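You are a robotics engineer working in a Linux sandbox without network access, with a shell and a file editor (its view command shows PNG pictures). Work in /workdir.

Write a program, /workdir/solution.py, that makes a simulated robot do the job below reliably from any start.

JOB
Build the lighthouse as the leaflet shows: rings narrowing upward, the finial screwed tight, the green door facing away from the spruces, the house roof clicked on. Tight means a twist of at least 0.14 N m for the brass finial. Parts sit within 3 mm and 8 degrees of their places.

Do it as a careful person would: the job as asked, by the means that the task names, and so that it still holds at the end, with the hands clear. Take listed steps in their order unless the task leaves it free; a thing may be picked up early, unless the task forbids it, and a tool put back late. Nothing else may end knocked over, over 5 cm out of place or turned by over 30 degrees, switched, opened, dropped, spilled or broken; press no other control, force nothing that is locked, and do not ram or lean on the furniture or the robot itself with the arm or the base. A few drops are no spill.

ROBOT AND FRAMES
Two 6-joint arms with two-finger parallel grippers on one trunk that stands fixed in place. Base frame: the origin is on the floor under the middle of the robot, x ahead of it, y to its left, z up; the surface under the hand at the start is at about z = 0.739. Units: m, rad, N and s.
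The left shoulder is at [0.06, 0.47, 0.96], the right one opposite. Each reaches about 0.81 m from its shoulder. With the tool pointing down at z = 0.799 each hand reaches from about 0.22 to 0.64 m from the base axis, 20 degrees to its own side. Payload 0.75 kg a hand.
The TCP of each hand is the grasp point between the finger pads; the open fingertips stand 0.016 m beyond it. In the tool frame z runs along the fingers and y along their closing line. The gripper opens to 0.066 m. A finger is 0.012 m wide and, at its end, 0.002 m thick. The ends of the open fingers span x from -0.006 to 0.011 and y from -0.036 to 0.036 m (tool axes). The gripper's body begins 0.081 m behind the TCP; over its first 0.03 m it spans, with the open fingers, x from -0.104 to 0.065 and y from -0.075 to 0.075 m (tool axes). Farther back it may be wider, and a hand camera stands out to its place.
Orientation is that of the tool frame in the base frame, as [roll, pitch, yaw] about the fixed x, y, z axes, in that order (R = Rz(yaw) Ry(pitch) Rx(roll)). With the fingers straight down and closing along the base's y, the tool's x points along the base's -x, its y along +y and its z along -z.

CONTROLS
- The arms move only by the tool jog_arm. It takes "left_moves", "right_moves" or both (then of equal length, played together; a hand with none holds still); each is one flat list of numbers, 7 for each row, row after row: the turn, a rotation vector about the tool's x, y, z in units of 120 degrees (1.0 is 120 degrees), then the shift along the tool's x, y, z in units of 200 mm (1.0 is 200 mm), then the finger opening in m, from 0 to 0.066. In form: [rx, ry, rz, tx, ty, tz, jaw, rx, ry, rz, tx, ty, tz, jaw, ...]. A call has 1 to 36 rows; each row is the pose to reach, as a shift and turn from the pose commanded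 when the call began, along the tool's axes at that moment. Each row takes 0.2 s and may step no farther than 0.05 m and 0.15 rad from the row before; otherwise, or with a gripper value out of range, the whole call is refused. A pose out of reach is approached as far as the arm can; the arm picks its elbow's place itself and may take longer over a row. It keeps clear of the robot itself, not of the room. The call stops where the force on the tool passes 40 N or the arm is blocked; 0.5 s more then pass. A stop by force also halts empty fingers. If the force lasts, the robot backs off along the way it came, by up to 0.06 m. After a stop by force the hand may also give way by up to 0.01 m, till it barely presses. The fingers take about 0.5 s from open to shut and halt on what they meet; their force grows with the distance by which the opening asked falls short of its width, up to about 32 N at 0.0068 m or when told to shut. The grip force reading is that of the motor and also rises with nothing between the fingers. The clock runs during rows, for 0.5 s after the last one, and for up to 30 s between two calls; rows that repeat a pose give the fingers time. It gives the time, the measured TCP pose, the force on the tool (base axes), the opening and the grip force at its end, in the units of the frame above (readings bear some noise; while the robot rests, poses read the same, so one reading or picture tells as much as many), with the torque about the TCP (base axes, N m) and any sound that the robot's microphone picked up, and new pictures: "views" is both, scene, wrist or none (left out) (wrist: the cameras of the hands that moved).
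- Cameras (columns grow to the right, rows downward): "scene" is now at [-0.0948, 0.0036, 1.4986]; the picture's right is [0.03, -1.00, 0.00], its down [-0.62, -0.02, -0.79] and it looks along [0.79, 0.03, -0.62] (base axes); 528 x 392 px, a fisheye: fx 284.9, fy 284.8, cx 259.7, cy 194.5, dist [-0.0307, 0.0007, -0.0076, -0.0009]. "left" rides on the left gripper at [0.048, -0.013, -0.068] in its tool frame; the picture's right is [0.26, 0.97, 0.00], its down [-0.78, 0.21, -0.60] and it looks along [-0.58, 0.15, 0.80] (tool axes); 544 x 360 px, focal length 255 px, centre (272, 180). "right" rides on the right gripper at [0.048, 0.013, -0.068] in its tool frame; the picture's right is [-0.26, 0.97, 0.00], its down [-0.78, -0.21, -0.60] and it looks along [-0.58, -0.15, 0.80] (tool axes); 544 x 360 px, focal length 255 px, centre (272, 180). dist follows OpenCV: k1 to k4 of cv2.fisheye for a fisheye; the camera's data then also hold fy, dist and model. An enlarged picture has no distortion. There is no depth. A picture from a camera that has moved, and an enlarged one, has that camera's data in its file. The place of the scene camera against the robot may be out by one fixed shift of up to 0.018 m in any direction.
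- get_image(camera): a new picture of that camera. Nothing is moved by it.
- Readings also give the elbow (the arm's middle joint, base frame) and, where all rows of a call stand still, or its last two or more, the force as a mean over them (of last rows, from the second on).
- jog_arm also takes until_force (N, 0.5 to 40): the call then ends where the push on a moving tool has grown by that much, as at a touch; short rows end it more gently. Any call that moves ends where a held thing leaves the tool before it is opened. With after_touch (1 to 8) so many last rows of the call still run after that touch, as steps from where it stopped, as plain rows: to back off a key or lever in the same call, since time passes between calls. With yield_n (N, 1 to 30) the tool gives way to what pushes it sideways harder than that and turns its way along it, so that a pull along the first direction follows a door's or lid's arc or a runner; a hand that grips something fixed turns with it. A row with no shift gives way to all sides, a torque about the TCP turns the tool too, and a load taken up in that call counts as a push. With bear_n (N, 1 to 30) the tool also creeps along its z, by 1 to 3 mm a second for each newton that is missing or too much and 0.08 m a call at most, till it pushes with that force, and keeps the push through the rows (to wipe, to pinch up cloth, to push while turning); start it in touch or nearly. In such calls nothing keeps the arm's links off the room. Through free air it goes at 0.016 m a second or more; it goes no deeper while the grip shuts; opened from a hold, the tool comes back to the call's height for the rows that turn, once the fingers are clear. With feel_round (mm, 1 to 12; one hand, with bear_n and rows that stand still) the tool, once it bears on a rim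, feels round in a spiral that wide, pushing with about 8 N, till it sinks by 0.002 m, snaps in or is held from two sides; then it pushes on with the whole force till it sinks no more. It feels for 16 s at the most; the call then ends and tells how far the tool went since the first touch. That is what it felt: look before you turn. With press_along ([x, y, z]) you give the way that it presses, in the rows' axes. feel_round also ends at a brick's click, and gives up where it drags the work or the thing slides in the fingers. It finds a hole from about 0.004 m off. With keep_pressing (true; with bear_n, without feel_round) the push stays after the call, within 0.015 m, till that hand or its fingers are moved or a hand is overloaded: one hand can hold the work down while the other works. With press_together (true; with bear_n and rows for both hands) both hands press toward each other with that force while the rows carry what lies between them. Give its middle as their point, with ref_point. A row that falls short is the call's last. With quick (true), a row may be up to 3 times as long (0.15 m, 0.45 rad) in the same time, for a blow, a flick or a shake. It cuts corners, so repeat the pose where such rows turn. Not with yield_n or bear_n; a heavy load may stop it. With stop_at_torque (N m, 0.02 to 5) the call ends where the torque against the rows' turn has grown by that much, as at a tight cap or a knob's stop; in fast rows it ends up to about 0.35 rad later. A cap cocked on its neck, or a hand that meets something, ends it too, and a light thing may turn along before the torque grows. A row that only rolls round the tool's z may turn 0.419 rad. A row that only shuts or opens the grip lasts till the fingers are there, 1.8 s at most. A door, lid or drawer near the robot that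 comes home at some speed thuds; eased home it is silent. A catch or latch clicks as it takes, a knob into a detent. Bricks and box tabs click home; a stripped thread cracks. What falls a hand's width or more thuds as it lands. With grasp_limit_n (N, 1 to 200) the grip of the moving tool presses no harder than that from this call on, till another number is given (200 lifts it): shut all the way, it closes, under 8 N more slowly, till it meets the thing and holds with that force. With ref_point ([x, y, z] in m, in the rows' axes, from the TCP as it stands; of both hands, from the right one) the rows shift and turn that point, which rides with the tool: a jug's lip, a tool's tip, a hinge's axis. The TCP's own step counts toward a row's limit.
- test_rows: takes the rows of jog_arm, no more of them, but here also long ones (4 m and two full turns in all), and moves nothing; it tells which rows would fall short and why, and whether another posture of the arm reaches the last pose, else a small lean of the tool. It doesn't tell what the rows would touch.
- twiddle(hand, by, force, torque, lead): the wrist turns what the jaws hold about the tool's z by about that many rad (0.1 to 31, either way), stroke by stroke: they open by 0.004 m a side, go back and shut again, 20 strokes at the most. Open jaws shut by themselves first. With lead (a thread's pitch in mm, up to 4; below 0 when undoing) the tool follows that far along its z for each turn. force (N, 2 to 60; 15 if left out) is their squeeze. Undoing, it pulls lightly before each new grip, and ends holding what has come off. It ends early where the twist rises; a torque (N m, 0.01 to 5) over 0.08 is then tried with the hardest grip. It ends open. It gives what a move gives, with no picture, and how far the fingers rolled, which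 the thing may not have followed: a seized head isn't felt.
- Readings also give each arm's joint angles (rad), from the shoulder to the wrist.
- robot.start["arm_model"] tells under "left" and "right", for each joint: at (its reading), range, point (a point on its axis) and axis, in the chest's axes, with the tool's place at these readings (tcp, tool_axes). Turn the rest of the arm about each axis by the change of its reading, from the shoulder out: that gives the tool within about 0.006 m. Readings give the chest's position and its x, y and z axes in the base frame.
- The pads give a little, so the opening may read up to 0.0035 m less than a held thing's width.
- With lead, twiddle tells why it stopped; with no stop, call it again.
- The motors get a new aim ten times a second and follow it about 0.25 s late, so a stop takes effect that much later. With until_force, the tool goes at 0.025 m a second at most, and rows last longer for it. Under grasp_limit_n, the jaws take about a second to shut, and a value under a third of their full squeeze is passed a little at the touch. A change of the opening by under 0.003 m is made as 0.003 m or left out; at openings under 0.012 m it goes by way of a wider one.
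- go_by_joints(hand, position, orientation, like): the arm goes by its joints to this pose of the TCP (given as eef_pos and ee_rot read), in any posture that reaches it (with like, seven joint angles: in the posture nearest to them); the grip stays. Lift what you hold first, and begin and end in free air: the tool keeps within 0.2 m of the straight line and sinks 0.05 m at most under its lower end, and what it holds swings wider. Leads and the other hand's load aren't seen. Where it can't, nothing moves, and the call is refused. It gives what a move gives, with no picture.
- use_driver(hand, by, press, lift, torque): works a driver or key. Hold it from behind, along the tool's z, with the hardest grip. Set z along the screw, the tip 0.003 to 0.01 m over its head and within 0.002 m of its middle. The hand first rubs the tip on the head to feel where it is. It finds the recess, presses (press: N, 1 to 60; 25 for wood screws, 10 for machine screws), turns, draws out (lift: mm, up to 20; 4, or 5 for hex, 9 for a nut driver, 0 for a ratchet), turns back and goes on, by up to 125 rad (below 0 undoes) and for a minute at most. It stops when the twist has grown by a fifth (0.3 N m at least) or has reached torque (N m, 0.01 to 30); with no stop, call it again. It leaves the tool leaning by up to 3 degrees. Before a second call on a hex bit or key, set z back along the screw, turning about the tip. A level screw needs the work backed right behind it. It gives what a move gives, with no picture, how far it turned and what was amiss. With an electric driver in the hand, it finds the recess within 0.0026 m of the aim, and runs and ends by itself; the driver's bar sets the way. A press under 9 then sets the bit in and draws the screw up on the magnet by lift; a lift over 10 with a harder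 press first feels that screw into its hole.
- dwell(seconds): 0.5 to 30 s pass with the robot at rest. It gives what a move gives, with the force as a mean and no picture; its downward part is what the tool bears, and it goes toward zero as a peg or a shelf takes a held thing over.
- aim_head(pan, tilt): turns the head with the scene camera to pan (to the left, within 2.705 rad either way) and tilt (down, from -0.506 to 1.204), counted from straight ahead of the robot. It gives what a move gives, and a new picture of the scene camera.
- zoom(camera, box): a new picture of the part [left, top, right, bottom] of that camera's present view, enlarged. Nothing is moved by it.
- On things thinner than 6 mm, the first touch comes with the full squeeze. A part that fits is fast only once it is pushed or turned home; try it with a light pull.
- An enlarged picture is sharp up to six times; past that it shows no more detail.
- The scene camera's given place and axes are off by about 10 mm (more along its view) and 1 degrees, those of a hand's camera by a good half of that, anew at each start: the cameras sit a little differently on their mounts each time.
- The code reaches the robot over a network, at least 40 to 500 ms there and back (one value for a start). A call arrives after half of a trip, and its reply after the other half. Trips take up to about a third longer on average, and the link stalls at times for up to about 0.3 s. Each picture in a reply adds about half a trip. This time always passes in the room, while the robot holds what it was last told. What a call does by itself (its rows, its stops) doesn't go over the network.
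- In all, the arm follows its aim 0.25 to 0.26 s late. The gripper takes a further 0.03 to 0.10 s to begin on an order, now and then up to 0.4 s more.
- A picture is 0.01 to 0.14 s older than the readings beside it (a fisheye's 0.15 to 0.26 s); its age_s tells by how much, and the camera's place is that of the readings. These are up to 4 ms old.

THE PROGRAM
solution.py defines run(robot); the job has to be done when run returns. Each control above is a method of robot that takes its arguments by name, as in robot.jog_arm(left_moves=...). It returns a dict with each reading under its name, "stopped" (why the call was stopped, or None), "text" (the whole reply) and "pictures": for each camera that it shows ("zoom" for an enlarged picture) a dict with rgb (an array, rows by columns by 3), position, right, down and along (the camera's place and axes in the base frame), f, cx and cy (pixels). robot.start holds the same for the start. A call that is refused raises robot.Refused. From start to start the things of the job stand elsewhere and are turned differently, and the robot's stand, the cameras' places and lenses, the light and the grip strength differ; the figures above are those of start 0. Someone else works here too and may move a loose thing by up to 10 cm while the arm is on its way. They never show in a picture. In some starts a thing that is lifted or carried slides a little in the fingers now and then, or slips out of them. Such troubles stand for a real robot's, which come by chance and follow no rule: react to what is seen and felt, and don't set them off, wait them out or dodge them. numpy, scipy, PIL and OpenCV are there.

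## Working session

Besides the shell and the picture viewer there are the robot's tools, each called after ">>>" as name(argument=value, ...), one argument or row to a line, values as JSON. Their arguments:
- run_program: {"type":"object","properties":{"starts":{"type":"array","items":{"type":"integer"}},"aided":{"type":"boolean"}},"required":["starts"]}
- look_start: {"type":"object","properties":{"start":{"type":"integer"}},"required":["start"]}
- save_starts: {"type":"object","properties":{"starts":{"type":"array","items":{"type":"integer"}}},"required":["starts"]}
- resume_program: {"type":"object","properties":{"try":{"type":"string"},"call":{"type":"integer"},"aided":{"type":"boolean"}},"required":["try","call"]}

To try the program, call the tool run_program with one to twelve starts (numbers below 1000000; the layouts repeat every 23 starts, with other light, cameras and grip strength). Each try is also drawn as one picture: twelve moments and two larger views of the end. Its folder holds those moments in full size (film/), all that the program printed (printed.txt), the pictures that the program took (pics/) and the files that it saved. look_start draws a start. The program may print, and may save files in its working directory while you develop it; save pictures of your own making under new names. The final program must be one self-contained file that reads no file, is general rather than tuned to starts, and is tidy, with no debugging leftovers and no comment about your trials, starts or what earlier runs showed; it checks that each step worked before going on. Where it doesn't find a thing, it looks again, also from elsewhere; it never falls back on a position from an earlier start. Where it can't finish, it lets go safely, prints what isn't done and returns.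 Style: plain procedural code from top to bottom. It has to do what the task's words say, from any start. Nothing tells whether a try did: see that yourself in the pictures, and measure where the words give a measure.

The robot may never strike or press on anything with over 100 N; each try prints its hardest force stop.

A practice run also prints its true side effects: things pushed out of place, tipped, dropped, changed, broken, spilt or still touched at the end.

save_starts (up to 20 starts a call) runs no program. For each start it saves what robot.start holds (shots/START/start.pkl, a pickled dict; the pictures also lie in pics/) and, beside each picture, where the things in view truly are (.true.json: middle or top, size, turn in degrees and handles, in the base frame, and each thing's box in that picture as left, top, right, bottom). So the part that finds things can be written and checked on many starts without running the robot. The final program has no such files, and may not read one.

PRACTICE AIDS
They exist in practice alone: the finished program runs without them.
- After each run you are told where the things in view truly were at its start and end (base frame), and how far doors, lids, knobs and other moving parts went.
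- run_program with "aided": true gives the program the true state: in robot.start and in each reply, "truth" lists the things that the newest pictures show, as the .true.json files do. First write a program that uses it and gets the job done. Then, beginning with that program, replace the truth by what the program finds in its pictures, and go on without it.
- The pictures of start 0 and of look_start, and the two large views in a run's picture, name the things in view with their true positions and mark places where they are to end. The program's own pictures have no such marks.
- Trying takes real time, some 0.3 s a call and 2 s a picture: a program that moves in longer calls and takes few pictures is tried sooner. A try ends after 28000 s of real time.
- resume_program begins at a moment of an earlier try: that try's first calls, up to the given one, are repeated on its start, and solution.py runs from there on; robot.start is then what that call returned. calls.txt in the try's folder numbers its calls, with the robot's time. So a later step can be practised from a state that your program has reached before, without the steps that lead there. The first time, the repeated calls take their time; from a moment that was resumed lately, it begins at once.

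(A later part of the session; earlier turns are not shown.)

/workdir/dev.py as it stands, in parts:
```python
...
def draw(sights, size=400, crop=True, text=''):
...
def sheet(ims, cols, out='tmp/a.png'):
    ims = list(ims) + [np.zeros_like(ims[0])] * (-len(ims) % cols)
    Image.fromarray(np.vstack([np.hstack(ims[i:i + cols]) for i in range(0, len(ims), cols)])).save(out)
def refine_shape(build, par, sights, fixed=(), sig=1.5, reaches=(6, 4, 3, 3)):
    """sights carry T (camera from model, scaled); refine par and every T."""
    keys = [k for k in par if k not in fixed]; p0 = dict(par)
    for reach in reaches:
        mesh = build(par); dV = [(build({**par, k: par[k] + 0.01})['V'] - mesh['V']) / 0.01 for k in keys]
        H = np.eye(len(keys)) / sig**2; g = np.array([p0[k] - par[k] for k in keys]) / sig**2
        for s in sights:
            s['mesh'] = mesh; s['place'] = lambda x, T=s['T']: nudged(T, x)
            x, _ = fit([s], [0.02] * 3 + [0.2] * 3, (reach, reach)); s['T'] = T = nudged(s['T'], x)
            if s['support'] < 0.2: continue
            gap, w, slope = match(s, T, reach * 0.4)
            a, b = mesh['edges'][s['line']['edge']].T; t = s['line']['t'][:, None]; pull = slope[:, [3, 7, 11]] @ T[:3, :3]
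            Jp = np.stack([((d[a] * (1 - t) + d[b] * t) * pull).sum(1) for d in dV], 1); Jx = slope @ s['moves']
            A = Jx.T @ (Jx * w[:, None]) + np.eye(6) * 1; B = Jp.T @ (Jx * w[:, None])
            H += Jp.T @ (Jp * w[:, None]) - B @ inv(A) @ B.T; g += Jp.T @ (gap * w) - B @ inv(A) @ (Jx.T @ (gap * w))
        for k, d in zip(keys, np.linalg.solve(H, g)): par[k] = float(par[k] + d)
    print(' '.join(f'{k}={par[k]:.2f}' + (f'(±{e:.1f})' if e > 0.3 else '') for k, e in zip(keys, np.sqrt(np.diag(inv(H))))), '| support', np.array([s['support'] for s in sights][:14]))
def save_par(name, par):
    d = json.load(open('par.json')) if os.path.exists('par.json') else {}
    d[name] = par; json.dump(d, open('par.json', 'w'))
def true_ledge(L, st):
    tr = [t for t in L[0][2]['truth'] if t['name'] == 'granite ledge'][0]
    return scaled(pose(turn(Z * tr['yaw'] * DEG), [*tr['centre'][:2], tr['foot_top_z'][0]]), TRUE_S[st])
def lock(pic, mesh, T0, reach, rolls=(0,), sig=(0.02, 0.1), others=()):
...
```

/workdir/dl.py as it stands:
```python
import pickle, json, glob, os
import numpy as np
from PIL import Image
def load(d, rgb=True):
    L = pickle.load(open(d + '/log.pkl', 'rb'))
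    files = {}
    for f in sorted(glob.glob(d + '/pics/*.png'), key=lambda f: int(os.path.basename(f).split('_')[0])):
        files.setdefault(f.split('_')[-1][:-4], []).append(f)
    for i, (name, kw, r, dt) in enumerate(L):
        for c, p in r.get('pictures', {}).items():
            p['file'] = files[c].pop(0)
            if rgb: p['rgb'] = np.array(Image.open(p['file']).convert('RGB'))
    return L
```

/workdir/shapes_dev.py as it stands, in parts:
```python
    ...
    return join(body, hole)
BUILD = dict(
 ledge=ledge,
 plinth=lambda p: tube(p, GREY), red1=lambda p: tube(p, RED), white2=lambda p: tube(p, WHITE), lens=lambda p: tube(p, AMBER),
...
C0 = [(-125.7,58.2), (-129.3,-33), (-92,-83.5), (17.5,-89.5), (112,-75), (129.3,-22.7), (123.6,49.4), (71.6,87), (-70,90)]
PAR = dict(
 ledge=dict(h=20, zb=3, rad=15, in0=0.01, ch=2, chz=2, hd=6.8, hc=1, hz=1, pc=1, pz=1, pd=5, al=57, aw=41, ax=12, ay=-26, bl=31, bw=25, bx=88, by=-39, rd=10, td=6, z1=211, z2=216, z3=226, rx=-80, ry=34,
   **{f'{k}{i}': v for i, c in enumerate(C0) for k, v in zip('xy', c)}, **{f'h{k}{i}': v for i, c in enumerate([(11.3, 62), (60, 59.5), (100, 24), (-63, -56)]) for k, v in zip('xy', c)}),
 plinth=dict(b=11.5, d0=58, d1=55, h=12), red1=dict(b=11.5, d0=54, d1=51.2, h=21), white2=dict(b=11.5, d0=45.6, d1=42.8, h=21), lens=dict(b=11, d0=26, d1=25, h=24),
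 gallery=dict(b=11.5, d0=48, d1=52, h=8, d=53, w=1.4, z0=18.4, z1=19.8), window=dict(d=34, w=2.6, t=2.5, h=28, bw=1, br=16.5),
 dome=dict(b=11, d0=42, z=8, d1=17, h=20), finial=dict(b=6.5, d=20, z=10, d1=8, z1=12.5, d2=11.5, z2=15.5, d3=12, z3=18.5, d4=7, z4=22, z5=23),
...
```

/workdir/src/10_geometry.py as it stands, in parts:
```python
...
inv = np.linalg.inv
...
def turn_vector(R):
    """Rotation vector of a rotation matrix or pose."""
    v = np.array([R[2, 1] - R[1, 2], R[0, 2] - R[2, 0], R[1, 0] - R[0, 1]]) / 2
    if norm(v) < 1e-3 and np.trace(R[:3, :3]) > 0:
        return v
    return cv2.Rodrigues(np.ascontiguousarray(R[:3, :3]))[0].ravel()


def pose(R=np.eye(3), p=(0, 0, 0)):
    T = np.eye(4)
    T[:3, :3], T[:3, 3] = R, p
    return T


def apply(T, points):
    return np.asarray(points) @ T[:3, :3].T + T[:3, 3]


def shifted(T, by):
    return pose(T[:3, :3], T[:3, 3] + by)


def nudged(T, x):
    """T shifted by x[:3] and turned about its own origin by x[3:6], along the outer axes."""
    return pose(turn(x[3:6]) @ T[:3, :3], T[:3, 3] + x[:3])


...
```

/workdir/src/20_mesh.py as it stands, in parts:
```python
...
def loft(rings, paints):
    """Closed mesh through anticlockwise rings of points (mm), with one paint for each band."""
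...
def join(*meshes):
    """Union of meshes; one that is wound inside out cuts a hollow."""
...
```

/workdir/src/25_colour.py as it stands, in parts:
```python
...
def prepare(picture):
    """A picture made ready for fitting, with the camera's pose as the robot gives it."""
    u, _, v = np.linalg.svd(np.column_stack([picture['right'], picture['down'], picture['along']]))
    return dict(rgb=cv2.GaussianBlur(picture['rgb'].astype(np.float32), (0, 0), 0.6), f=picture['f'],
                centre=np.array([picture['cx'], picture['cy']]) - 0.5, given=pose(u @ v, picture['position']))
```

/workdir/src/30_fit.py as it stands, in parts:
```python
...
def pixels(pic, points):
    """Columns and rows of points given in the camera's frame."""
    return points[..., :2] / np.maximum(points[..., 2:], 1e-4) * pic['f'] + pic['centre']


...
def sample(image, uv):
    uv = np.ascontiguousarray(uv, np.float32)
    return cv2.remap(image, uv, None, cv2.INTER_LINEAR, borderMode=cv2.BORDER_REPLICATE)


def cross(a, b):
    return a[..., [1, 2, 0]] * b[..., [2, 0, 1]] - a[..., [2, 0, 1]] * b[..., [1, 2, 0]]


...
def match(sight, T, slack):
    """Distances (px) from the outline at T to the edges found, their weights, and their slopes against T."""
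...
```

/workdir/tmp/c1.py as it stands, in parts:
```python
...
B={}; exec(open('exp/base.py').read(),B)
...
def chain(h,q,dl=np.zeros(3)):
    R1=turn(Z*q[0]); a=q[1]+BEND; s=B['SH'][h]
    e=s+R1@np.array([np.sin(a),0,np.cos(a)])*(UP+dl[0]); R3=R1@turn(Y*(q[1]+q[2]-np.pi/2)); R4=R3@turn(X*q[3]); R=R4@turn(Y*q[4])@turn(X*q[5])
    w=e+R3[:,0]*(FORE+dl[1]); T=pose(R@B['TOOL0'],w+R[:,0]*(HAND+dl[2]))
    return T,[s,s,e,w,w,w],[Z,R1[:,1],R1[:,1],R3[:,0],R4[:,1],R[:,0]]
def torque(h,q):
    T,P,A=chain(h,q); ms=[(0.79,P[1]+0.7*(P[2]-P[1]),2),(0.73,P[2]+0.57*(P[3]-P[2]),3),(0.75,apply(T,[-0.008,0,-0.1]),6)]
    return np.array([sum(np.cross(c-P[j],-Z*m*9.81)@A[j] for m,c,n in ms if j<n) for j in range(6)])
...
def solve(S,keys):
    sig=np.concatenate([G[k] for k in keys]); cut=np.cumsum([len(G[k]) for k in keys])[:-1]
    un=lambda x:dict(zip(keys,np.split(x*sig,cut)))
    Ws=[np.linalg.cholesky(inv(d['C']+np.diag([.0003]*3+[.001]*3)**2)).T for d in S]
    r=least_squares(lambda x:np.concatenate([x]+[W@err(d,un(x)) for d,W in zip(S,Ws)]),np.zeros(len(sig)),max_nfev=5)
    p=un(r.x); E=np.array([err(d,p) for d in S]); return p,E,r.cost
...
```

View /workdir/tmp/a.png

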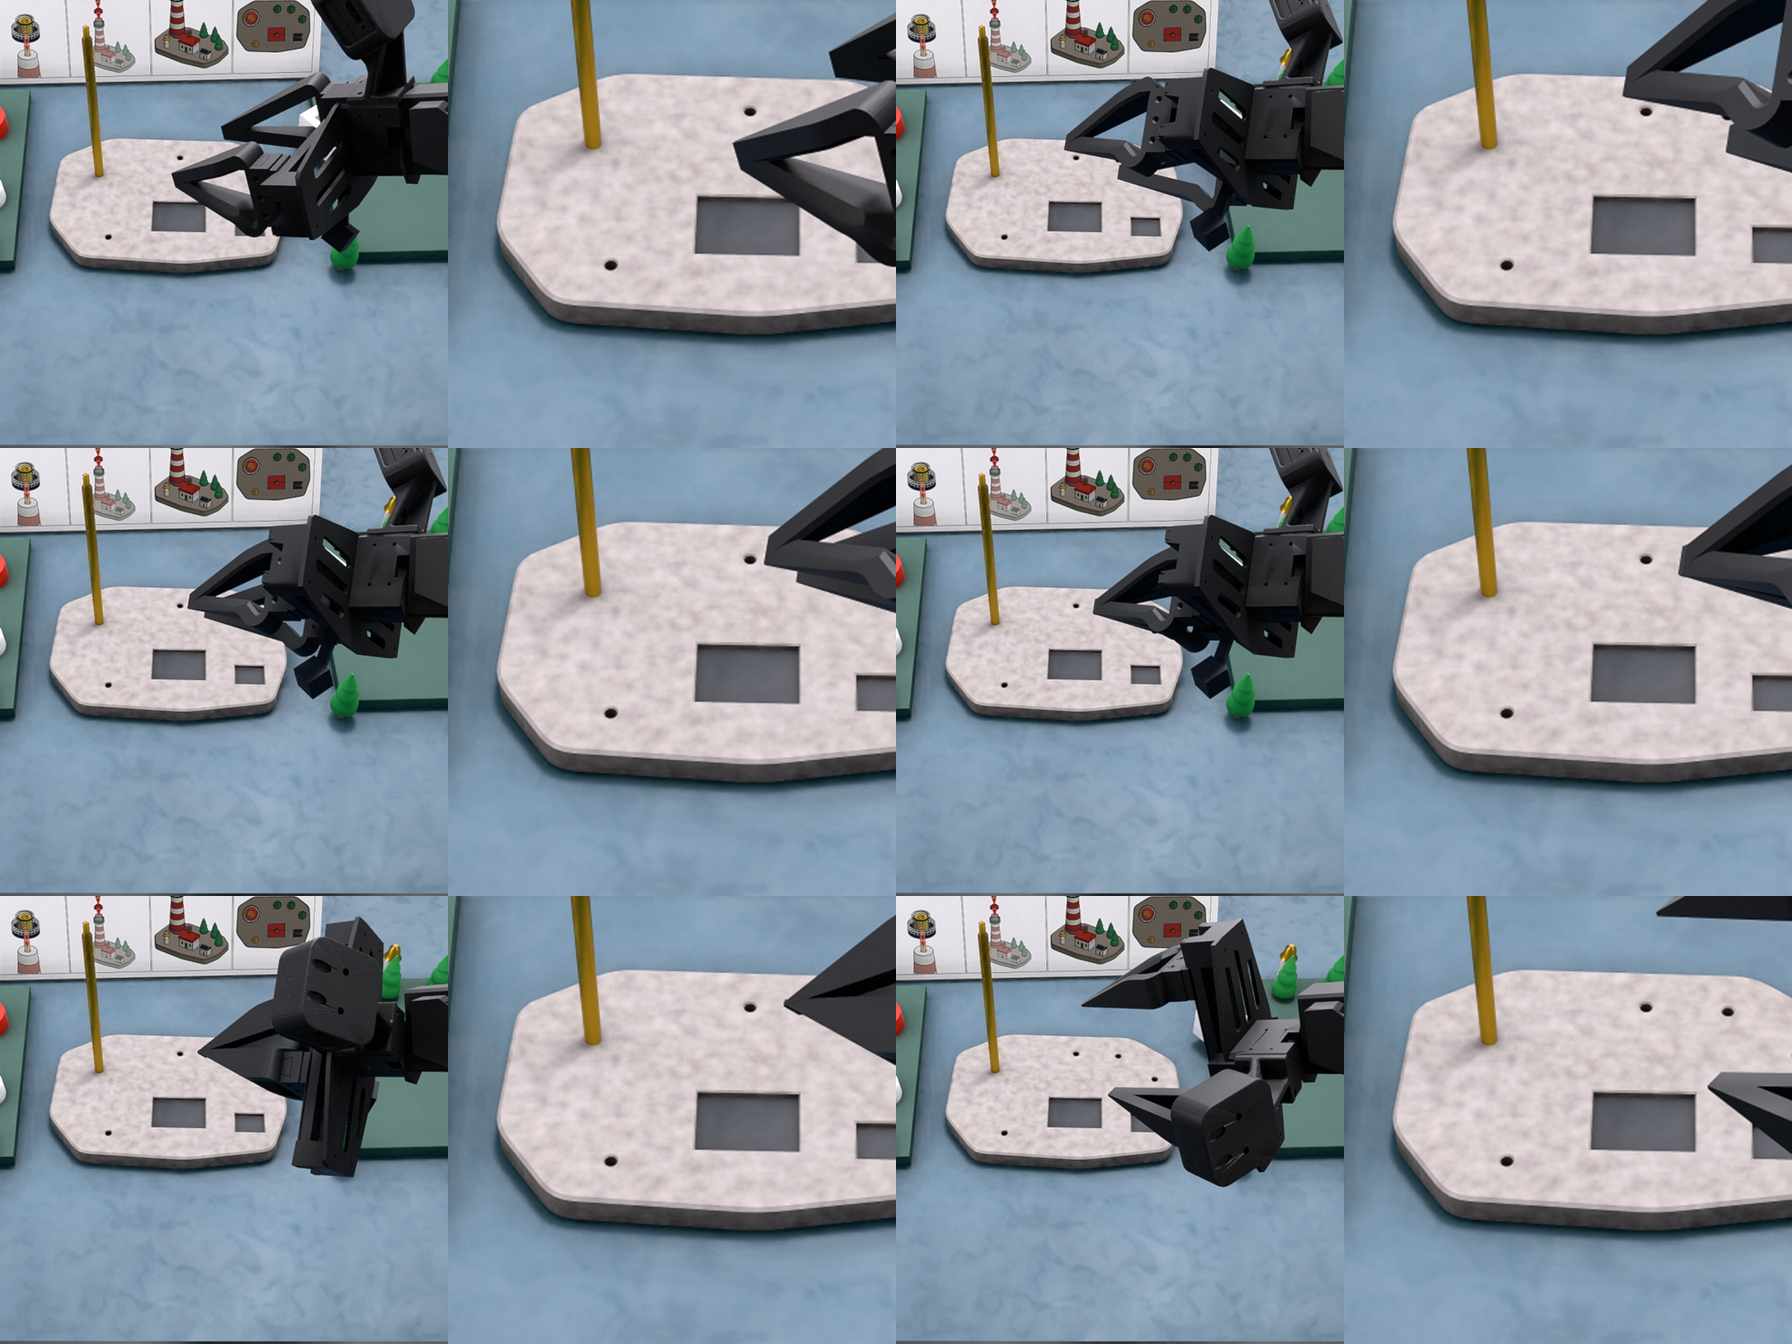

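View /workdir/tmp/b.png

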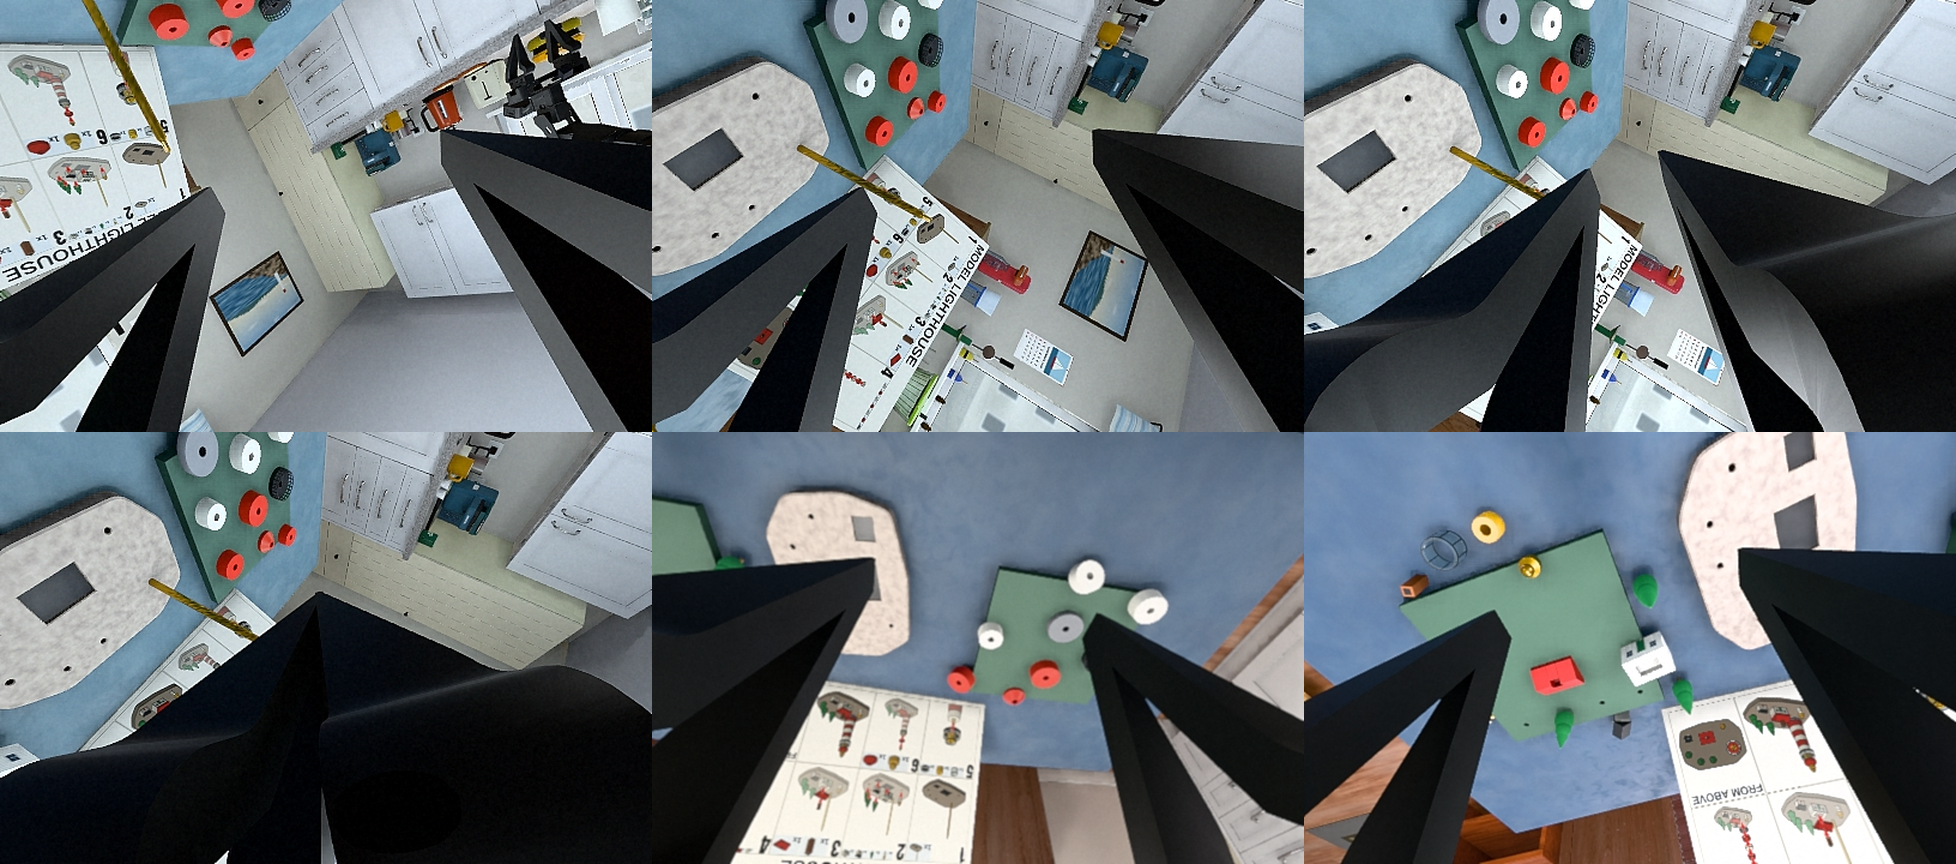

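```bash
cd /workdir && cat > tmp/c3.py <<'E'
src=open('tmp/c1.py').read().split("for d in D:")[0]; exec(src)
for name in ('e4_3','e4_7','e5_0','e5_2'):
    L=load('data/'+name,False)
    for h in ('right','left'):
        rows=[]; prev=None; T0=B['read_pose'](L[0][2],h)
        for n,kw,r,dt in L:
            if n=='jog_arm' and h+'_moves' in kw and 'out of reach' not in r['text']:
                q=B['ik'](h,B['read_pose'](r,h)); T,P,A=chain(h,q)
                F=np.array(r.get(h+'_mean force',r[h+'_contact_force'])); M=np.array(r[h+'_torque'])
                tq=np.array([A[j]@(np.cross(T[:3,3]-P[j],F)+M) for j in range(6)])
                if prev is not None: rows.append((q,kw['cmd'][h],q-prev,torque(h,q),tq))
                prev=q
        if len(rows)<12: continue
        q,C,dq,tau,tq=map(np.array,zip(*rows)); m=abs(dq)>0.03
        def lags(x): return q-np.array([B['ik'](h,nudged(T0,x[:6])@inv(T0)@c) for c in C])
        def res(x): return np.concatenate([(lags(x)-x[6:12]*np.sign(dq)-x[12:18]*tau)[m]/.003,x[:6]/.01,x[12:]/.01])
        r=least_squares(res,np.zeros(18),x_scale=.001); x=r.x; lag=lags(x); E=lag-x[6:12]*np.sign(dq)-x[12:18]*tau
        print(name,h,'init',x[:6]*1e3,'toDOWN',turn_vector(B['DOWN']@T0[:3,:3].T)*1e3,'\n   half',x[6:12]*1e3,'sag',x[12:]*1e3,'sd',np.array([E[m[:,j],j].std() for j in range(6)])*1e3)
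        print('   K',np.array([np.polyfit(lag[:,j],tq[:,j],1)[0] for j in range(6)]),'corr',np.array([np.corrcoef(lag[:,j],tq[:,j])[0,1] for j in range(6)]),'sd tq',tq.std(0))
E
python3 tmp/c3.py
```

```text
e4_3 right init [ -0.45  -0.64   5.61  11.69 -10.1    1.43] toDOWN [ 8.59 -7.    0.38] 
   half [ -2.73 -17.39  -7.81  -2.53  -2.09  -4.11] sag [-0.    3.34  0.58  6.43  6.72  0.23] sd [2.22 3.17 4.18 4.04 2.85 4.65]
   K [ 11.32  -5.19 121.56   1.47 -59.     0.92] corr [ 0.2  -0.18  0.82  0.09 -0.32  0.19] sd tq [0.16 0.41 1.18 0.07 0.71 0.03]
e4_3 left init [ -0.63   1.32   7.73 -18.32  -9.69  -0.45] toDOWN [-12.59  -5.    -0.56] 
   half [ -2.75 -18.42  -6.73  -1.82  -2.99  -3.76] sag [ 0.    3.67  1.23  4.75  9.01 -1.87] sd [2.72 3.03 4.34 3.16 3.19 2.81]
   K [ -3.78 -11.59 136.53   8.84 -54.31   2.39] corr [-0.07 -0.67  0.8   0.31 -0.27  0.46] sd tq [0.22 0.28 1.35 0.11 0.87 0.02]
e4_7 right init [  0.53   0.62   9.31  19.71 -15.96   2.62] toDOWN [12.59 -9.    0.54] 
   half [ -2.44 -16.61  -9.12  -1.6   -5.28  -1.21] sag [-0.    3.17  3.17 16.21  3.29 -2.95] sd [3.72 3.92 5.47 4.59 4.74 5.11]
   K [ -2.17  -9.79 102.66   1.98 -39.72   0.77] corr [-0.05 -0.3   0.82  0.13 -0.32  0.13] sd tq [0.15 0.48 1.28 0.07 0.76 0.03]
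e4_7 left init [  0.35   0.16   9.49 -18.46 -13.86   1.53] toDOWN [-12.6   -8.99   1.65] 
   half [ -4.01 -15.95  -8.02  -3.48  -2.74  -3.46] sag [ 0.    2.93  2.66  2.71  2.85 -1.44] sd [1.99 5.39 6.49 3.47 4.35 3.51]
   K [  3.11 -15.18 110.11   4.84 -60.19   2.74] corr [ 0.07 -0.54  0.79  0.27 -0.4   0.54] sd tq [0.19 0.41 1.41 0.09 0.87 0.02]
e5_0 right init [  0.39   0.16   5.32  11.42 -11.63   0.45] toDOWN [ 7.61 -8.99 -3.63] 
   half [ -2.97 -16.16  -7.09  -4.25  -2.87  -4.93] sag [0.   2.37 2.06 0.97 8.   0.19] sd [1.88 3.32 3.76 2.89 3.46 3.92]
   K [-20.27  -1.87 121.73   8.69 -64.48  -0.02] corr [-0.17 -0.1   0.89  0.3  -0.6  -0.  ] sd tq [0.24 0.31 1.17 0.11 0.67 0.03]
e5_2 right init [ 0.09 -0.53  6.5  15.61 -7.71 -1.15] toDOWN [ 10.59 -10.     0.35] 
   half [ -3.98 -18.98  -7.4   -3.58  -1.72  -3.35] sag [ 0.    3.11  0.89  7.8  13.02 -0.1 ] sd [1.81 1.95 4.45 2.46 2.86 3.45]
   K [  2.51  -3.24 134.78  10.44 -97.08   2.3 ] corr [ 0.03 -0.14  0.89  0.29 -0.57  0.37] sd tq [0.23 0.37 1.2  0.12 0.71 0.03]
```

```bash
cd /workdir && python3 - <<'E'
s=open('tmp/c3.py').read()
s=s.replace("tq=np.array([A[j]@(np.cross(T[:3,3]-P[j],F)+M) for j in range(6)])","tq=np.concatenate([F,M])")
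a=s.index("        print(name,h,'init'")
s=s[:a]+'''        Js=[]
        for qq in q:
            T,P,A=chain(h,qq); Js.append(np.array([np.concatenate([np.cross(A[j],T[:3,3]-P[j]),A[j]]) for j in range(6)]))
        l=lag-x[12:18]*tau
        for mode in ('pos','full'):
            G=np.array([np.linalg.pinv(J[:,:3] if mode=='pos' else J) for J in Js])
            A=(G[:,:3]*l[:,None]).reshape(-1,6); K=np.linalg.lstsq(A,tq[:,:3].ravel(),rcond=None)[0]
            print(name,h,mode,K,'res',(A@K-tq[:,:3].ravel()).reshape(-1,3).std(0),'of',tq.std(0))
'''
exec(s)
E
```

```text
e4_3 right pos [ 10.87  30.62 159.75  31.46  55.57  -0.  ] res [1.38 1.49 1.04] of [2.62 2.9  0.94 0.06 0.07 0.03]
e4_3 right full [ 7.62 45.9  41.96 -2.19  7.49  0.44] res [0.9  0.92 0.73] of [2.62 2.9  0.94 0.06 0.07 0.03]
e4_3 left pos [ -1.66  27.73 226.31 -17.81  95.53   0.  ] res [1.44 1.71 1.23] of [2.95 3.5  0.95 0.06 0.06 0.03]
e4_3 left full [ -3.81  50.1   39.29 -13.67 -12.82  11.23] res [0.85 0.74 0.94] of [2.95 3.5  0.95 0.06 0.06 0.03]
e4_7 right pos [  4.98  27.29 147.62  22.27  58.17   0.  ] res [1.51 1.72 1.03] of [2.77 3.05 1.07 0.08 0.08 0.03]
e4_7 right full [ 3.74 44.71 34.92 -3.35  0.58 -0.55] res [1.14 1.32 0.75] of [2.77 3.05 1.07 0.08 0.08 0.03]
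e4_7 left pos [ 13.43  22.53 173.57  25.35  90.41   0.  ] res [1.66 2.25 0.96] of [2.83 3.49 1.25 0.07 0.06 0.03]
e4_7 left full [ 15.55  61.4   12.7  -45.31  28.5    3.48] res [1.08 1.61 1.18] of [2.83 3.49 1.25 0.07 0.06 0.03]
e5_0 right pos [-27.1   29.31 185.87  88.02  88.14   0.  ] res [1.34 0.87 0.74] of [3.27 2.08 0.85 0.05 0.08 0.03]
e5_0 right full [-19.23  41.66  44.13 -54.67   0.37  15.48] res [1.11 0.75 0.54] of [3.27 2.08 0.85 0.05 0.08 0.03]
e5_2 right pos [ -1.9   22.61 217.58  24.24 131.82   0.  ] res [1.24 0.92 0.79] of [3.25 2.27 0.9  0.04 0.07 0.03]
e5_2 right full [ 13.44  33.86  60.08 -42.21 -26.     1.92] res [1.09 0.8  0.64] of [3.25 2.27 0.9  0.04 0.07 0.03]
```

```bash
cd /workdir && cat > src/40_arm.py <<'E'
# ---------------------------------------------------------------- the arms' geometry

HANDS = ('left', 'right')
SIDE = dict(left=1, right=-1)
SHOULDER = {hand: np.array([0.06, 0.47 * SIDE[hand], 0.96]) for hand in HANDS}
UPPER_ARM, CRANK, FOREARM, HAND_LENGTH = 0.30585, 0.19596, 0.3, 0.1997
WRIST_TO_TOOL = np.array([[0., 0, 1], [0, 1, 0], [-1, 0, 0]])
DOWN = np.diag([-1., 1, -1])
LOWEST = np.array([-2.9, -1.7, 0.45, -2.9, 0.22, -2.9])
HIGHEST = np.array([2.9, 1.15, 2.7, 2.9, 2.1, 2.9])
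WIDE = 0.066


def about(axis, angle):
    """Rotations about coordinate axis 0, 1 or 2."""
    i, j = (axis + 1) % 3, (axis + 2) % 3
    R = np.zeros(np.shape(angle) + (3, 3))
    R[..., axis, axis] = 1
    R[..., i, i] = R[..., j, j] = np.cos(angle)
    R[..., j, i] = np.sin(angle)
    R[..., i, j] = -R[..., j, i]
    return R


def tool(p, heading, lean=0.0, roll=0.0):
    """Tool pose at p whose fingers lean from straight down toward a heading."""
    return pose(about(2, heading) @ about(1, -lean) @ DOWN @ about(2, roll), p)


def links(hand, q):
    """Tool pose, elbow and wrist at joint angles q."""
    q = np.moveaxis(q, -1, 0)
    waist = about(2, q[0])
    elbow = SHOULDER[hand] + UPPER_ARM * (waist @ about(1, q[1] + CRANK))[..., 2]
    forearm = waist @ about(1, q[1] + q[2] - np.pi / 2)
    wrist = elbow + FOREARM * forearm[..., 0]
    R = forearm @ about(0, q[3]) @ about(1, q[4]) @ about(0, q[5])
    return pose(R @ WRIST_TO_TOOL, wrist + HAND_LENGTH * R[..., 0]), elbow, wrist


def joints_for(hand, T):
    """Joint angles for tool poses; beyond reach, the arm comes out stretched."""
    x, y, z = np.moveaxis(T[..., :3, 3] - HAND_LENGTH * T[..., :3, 2] - SHOULDER[hand], -1, 0)
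    span = np.clip(np.sqrt(x * x + y * y + z * z), 0.1, UPPER_ARM + FOREARM - 1e-6)
    rise = np.arctan2(np.hypot(x, y), z) - np.arccos((UPPER_ARM ** 2 + span ** 2 - FOREARM ** 2) / (2 * UPPER_ARM * span))
    bend = np.arccos((span ** 2 - UPPER_ARM ** 2 - FOREARM ** 2) / (2 * UPPER_ARM * FOREARM))
    waist = np.arctan2(y, x)
    M = about(1, np.pi / 2 - rise - bend) @ about(2, -waist) @ T[..., :3, :3] @ WRIST_TO_TOOL.T
    return np.stack([waist, rise - CRANK, bend + CRANK, np.arctan2(M[..., 1, 0], -M[..., 2, 0]),
                     np.arccos(np.clip(M[..., 0, 0], -1, 1)), np.arctan2(M[..., 0, 1], M[..., 0, 2])], -1)


def leeway(q):
    """How far (rad) joint angles are from the nearest limit."""
    return np.minimum(q - LOWEST, HIGHEST - q).min(-1)


def jacobian(hand, q, point=(0, 0, 0)):
    """How a point of the tool moves with each joint."""
    T = links(hand, q + 1e-6 * np.eye(7, 6))[0]
    P = T[:, :3, :3] @ point + T[:, :3, 3]
    return (P[:6] - P[6]) / 1e-6


def weight_torque(hand, q):
    """Torque of the arm's own weight at each joint."""
    T, elbow, wrist = links(hand, q[..., None, :] + 1e-6 * np.eye(7, 6))
    energy = 8.5 * elbow[..., 2] + 7.8 * wrist[..., 2] + 3.7 * T[..., 2, 3]
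    return (energy[..., 6:] - energy[..., :6]) / 1e-6


E
python3 - <<'E'
s=open('/workdir/src/10_geometry.py').read()
s=s.replace("""    T = np.eye(4)
    T[:3, :3], T[:3, 3] = R, p
""","""    T = np.zeros(np.broadcast_shapes(np.shape(R)[:-2], np.shape(p)[:-1]) + (4, 4))
    T[..., :3, :3], T[..., :3, 3], T[..., 3, 3] = R, p, 1
""").replace("pose(T[:3, :3], T[:3, 3] + by)","pose(T[..., :3, :3], T[..., :3, 3] + by)")
open('/workdir/src/10_geometry.py','w').write(s)
s=open('/workdir/dev.py').read()
a=s.index('def refine_shape'); b=s.index('def save_par')
s=s[:a]+'''def refine_shape(build, par, sights, fixed=(), sig=1.5, reaches=(6, 4, 3, 3)):
    """sights carry T (camera from model, scaled) or place+sigma; refine par and every pose."""
    keys = [k for k in par if k not in fixed]; p0 = dict(par)
    for reach in reaches:
        cache = {}
        H = np.eye(len(keys)) / sig**2; g = np.array([p0[k] - par[k] for k in keys]) / sig**2
        for s in sights:
            arg = s.get('arg', ())
            if arg not in cache:
                mesh = build(par, *arg); cache[arg] = mesh, [(build({**par, k: par[k] + 0.01}, *arg)['V'] - mesh['V']) / 0.01 for k in keys]
            mesh, dV = cache[arg]; s['mesh'] = mesh
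            if 'sigma' not in s: s['place'] = lambda x, T=s['T']: nudged(T, x); s['x'] = None
            sigma = np.array(s.get('sigma', [0.02] * 3 + [0.2] * 3))
            x, _ = fit([s], sigma, (reach, reach), s.get('x')); s['x'] = x; s['T'] = T = s['place'](x)
            if s['support'] < 0.2: continue
            gap, w, slope = match(s, T, reach * 0.4)
            a, b = mesh['edges'][s['line']['edge']].T; t = s['line']['t'][:, None]; pull = slope[:, [3, 7, 11]] @ T[:3, :3]
            Jp = np.stack([((d[a] * (1 - t) + d[b] * t) * pull).sum(1) for d in dV], 1); Jx = slope @ s['moves']
            A = Jx.T @ (Jx * w[:, None]) + np.diag(sigma ** -2); B = Jp.T @ (Jx * w[:, None])
            H += Jp.T @ (Jp * w[:, None]) - B @ inv(A) @ B.T; g += Jp.T @ (gap * w) - B @ inv(A) @ (Jx.T @ (gap * w) - x / sigma ** 2)
        for k, d in zip(keys, np.linalg.solve(H, g)): par[k] = float(par[k] + d)
    print(' '.join(f'{k}={par[k]:.2f}' + (f'(±{e:.1f})' if e > 0.4 else '') for k, e in zip(keys, np.sqrt(np.diag(inv(H))))), '| support', np.percentile([s['support'] for s in sights], [0, 20, 50, 100]))
'''+s[b:]
open('/workdir/dev.py','w').write(s)
s=open('/workdir/shapes_dev.py').read()
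s=s.replace("BUILD = dict(\n","""def fingers(p, gap):
    out = []
    for sg in (1, -1):
        R = [np.array([[p[f'a{i}'], gap / 2 + p.get(f'i{i}', 0), z], [p[f'b{i}'], gap / 2 + p.get(f'i{i}', 0), z], [p[f'b{i}'], gap / 2 + p[f't{i}'], z], [p[f'a{i}'], gap / 2 + p[f't{i}'], z]])[::sg] * [1, sg, 1] for i, z in enumerate([p['z0'], p['z1'], p['z2'], p['z3']])][::-1]
        out.append(loft([R[0] * 0 + R[0].mean(0), *R, R[-1] * 0 + R[-1].mean(0)], BLACK))
    return join(*out)
BUILD = dict(fingers=fingers,
""").replace("PAR = dict(\n","PAR = dict(fingers=dict(z0=16, a0=-3, b0=8, t0=1, z1=-28, a1=-17, b1=21, t1=17, z2=-42, a2=-22, b2=31, t2=20, i2=2, z3=-62, a3=-26, b3=26, t3=20),\n")
open('/workdir/shapes_dev.py','w').write(s)
E
cat > tmp/f3.py <<'E'
exec(open('dev.py').read()); exec(open('shapes_dev.py').read())
PAINT[BLACK]=[-0.05,0.05,-1.3,.4,.4,.8]
S=[]
def add(r,h,p):
    pic=prepare(p); e=r[h+'_ee_rot']; read=pose(about(2,e[2])@about(1,e[1])@about(0,e[0]),r[h+'_eef_pos']); M=inv(read)@pic['given']
    s=dict(pic=pic,arg=(round(r[h+'_finger_gap']*1e3,1),),place=lambda x:inv(nudged(M,x)),sigma=[.003]*3+[.007]*3,h=h,M=M,gap=r[h+'_finger_gap'])
    s['mesh']=BUILD['fingers'](PAR['fingers'],*s['arg']); s['x']=fit([s],s['sigma'],(25,16,10))[0]; S.append(s)
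for st in range(12):
    r=load(f'data/sv_{st}')[0][2]
    for h in HANDS: add(r,h,r['pictures'][h])
for n,kw,r,dt in load('data/e3_3'):
    if kw.get('tag')=='wrist': add(kw['last'],'right',r['pictures']['right'])
refine_shape(BUILD['fingers'],PAR['fingers'],S,fixed=('z0','z3','a3','b3','t3'),sig=4,reaches=(14,10,8,6,4,3))
save_par('fingers',PAR['fingers'])
x=np.array([s['x'] for s in S])*1e3; print(x[:24:2].mean(0),x[1:24:2].mean(0),x[:24].std(0)); print(x[[6,7,14,15]]); print(x[24:]); print([s['gap'] for s in S[22:]],[s['pic']['f'] for s in S[:8]])
np.set_printoptions(precision=4); print(np.mean([s['M'] for s in S[1:24:2]],0),np.std([s['M'] for s in S[1:24:2]],0))
sheet([draw([s],600,False)[90:510] for s in (S[0],S[3],S[25],S[26],S[27],S[8])],3)
E
python3 tmp/f3.py
```

```text
a0=-1.30 b0=9.32 t0=-0.10 z1=-41.03 a1=-11.24 b1=28.00 t1=1.28 z2=-50.28 a2=-15.17 b2=33.51 t2=14.73(±0.5) i2=1.17 | support [0.2  0.61 0.76 0.83]
[-0.68  1.02 -0.76 18.   -4.47 -8.15] [  0.48  -0.51   0.17 -21.68  -1.42   8.98] [ 3.7   2.41  5.03 20.65 11.1  12.6 ]
[[ -0.49   4.17   1.23   7.54  -0.52 -13.08]
 [ -1.81  -2.58   5.84 -28.66  -0.55  10.27]
 [ -1.15   0.45   4.09  20.89  -2.76  -7.92]
 [ -1.72  -3.92  -1.97 -16.03 -15.38  16.54]]
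[[ -2.56  -3.35   6.01 -25.4   -2.75   4.79]
 [ -1.54  -2.88   5.97 -26.49  -1.55   8.69]
 [ -1.82  -0.8    4.37   7.49  12.08 -17.66]
 [ -0.8    4.05  -2.    11.47  37.34   0.53]
 [ -0.57  -1.86   0.71   5.45 -11.83   2.03]
 [ -0.36   0.01   2.35 -26.33  -2.61  27.11]
 [ -1.83  -2.55   5.63 -27.99   3.     8.7 ]]
[0.0659, 0.0659, 0.066, 0.066, 0.0196, 0.0, 0.0, 0.066, 0.066] [254.9, 254.9, 254.9, 254.9, 254.9, 254.9, 254.9, 254.9]
[[-0.2557 -0.7755 -0.5772  0.0466]
 [ 0.9668 -0.2051 -0.1527  0.0126]
 [ 0.0001 -0.5971  0.8022 -0.0677]
 [ 0.      0.      0.      1.    ]] [[0.0011 0.0007 0.0007 0.0003]
 [0.0003 0.0011 0.0008 0.0002]
 [0.0009 0.0007 0.0005 0.0002]
 [0.     0.     0.     0.    ]]
```

View /workdir/tmp/a.png

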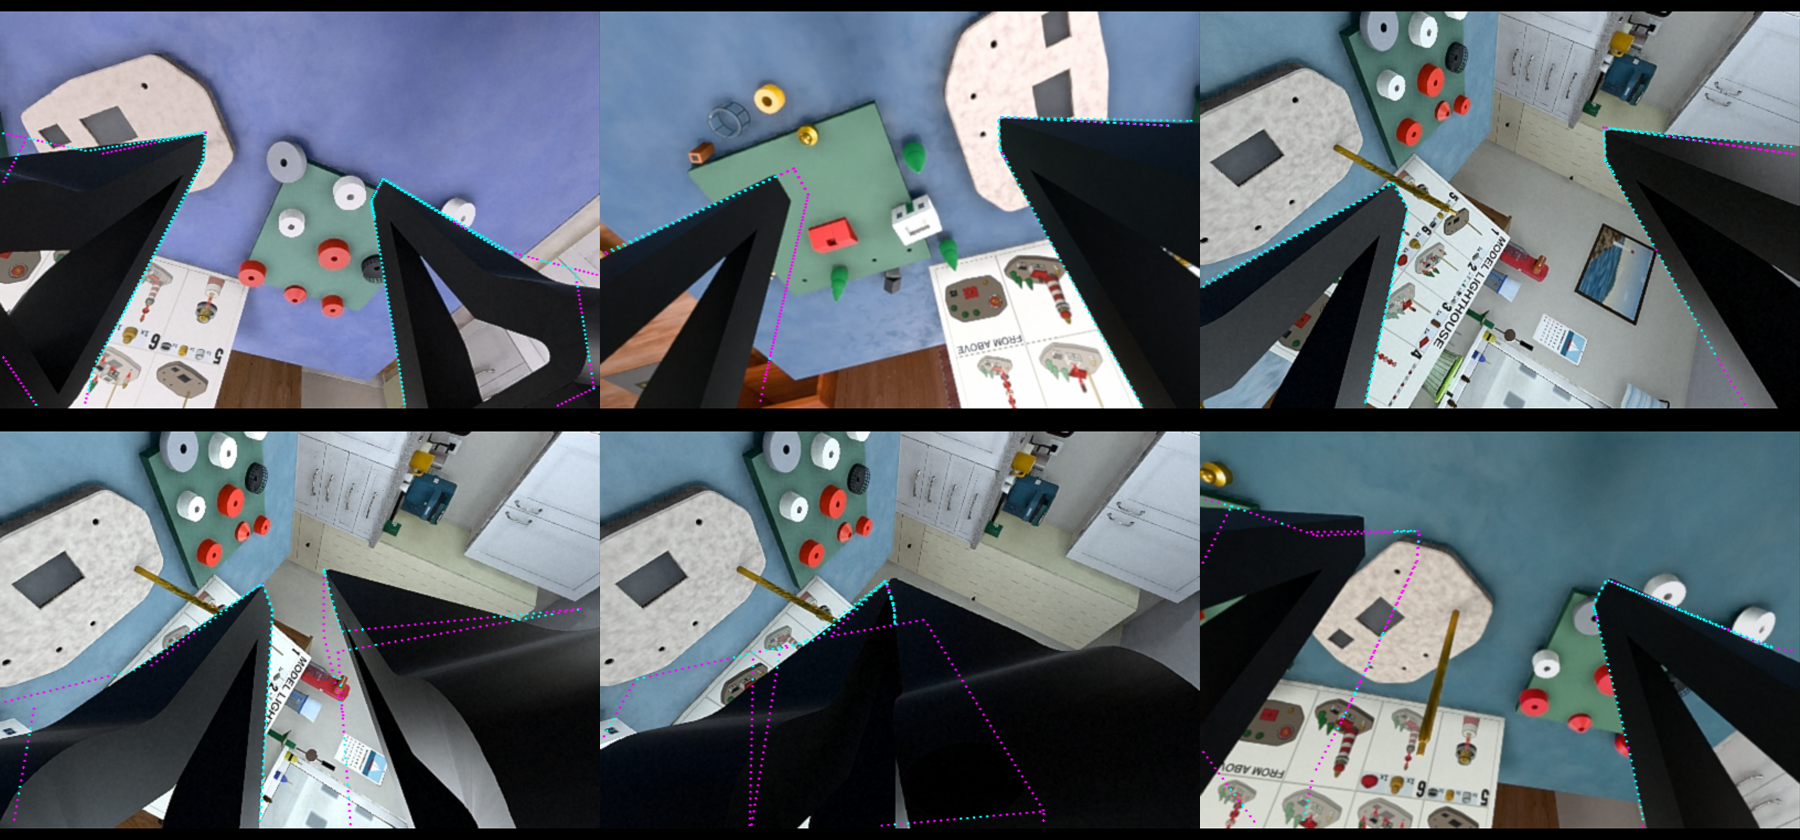

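```bash
cd /workdir && cat > tmp/f4.py <<'E'
exec(open('dev.py').read()); exec(open('shapes_dev.py').read())
mesh=BUILD['ledge'](PAR['ledge'])
L=load('data/e4_3'); W=true_ledge(L,3); pic=prepare(L[4][2]['pictures']['zoom']); s=lock(pic,mesh,inv(pic['given'])@W,60); cam=W@inv(s['T']); print((cam[:3,3]-pic['given'][:3,3])*1e3)
off=np.array([6.39,7.3,-2.86,-28.88,11.97,-10.94])*1e-3-[0,.004,0,0,0,0]
L=load('data/e3_3'); ims=[]
def rect(i,plane,c,k=4,zr=(-210,25),ur=(-115,85)):
    n,kw,r,dt=L[i]; pic=prepare(r['pictures']['zoom']); e=kw['last']['right_ee_rot']; read=pose(about(2,e[2])@about(1,e[1])@about(0,e[0]),kw['last']['right_eef_pos'])
    T=links('right',joints_for('right',read)+off)[0]; print(i,'cam in tool',(inv(T)@cam)[:3,3]*1e3)
    zz,uu=np.meshgrid(np.arange(zr[1],zr[0],-1/k),np.arange(*ur,1/k)); P=np.stack([uu,0*uu+c,zz] if plane=='xz' else [0*uu+c,uu,zz],-1)*MM
    im=(np.clip(sample(pic['rgb'],pixels(pic,apply(inv(cam)@T,P)))/255,0,1)**.5*255).astype(np.uint8)
    for z in range(20,zr[0],-20):
        for u in range(-100,ur[1],20): cv2.circle(im,((zr[1]-z)*k,(u-ur[0])*k),2,(255,0,0),-1)
        cv2.putText(im,str(z),((zr[1]-z)*k-12,14),0,.45,(255,255,0),1)
    for u in range(-100,ur[1],20): cv2.putText(im,str(u),(im.shape[1]-42,(u-ur[0])*k+4),0,.45,(255,255,0),1)
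    ims.append(im)
rect(16,'xz',0); rect(24,'yz',0,ur=(-100,100)); rect(20,'yz',0,ur=(-100,100)); rect(28,'xz',0)
sheet(ims,2)
E
python3 tmp/f4.py
```

```text
[-2.58  2.6   1.61]
16 cam in tool [ 149.62  462.41 -302.56]
24 cam in tool [-429.58 -221.85 -310.72]
20 cam in tool [-461.54  145.69 -307.17]
28 cam in tool [-146.57 -458.64 -313.17]
```

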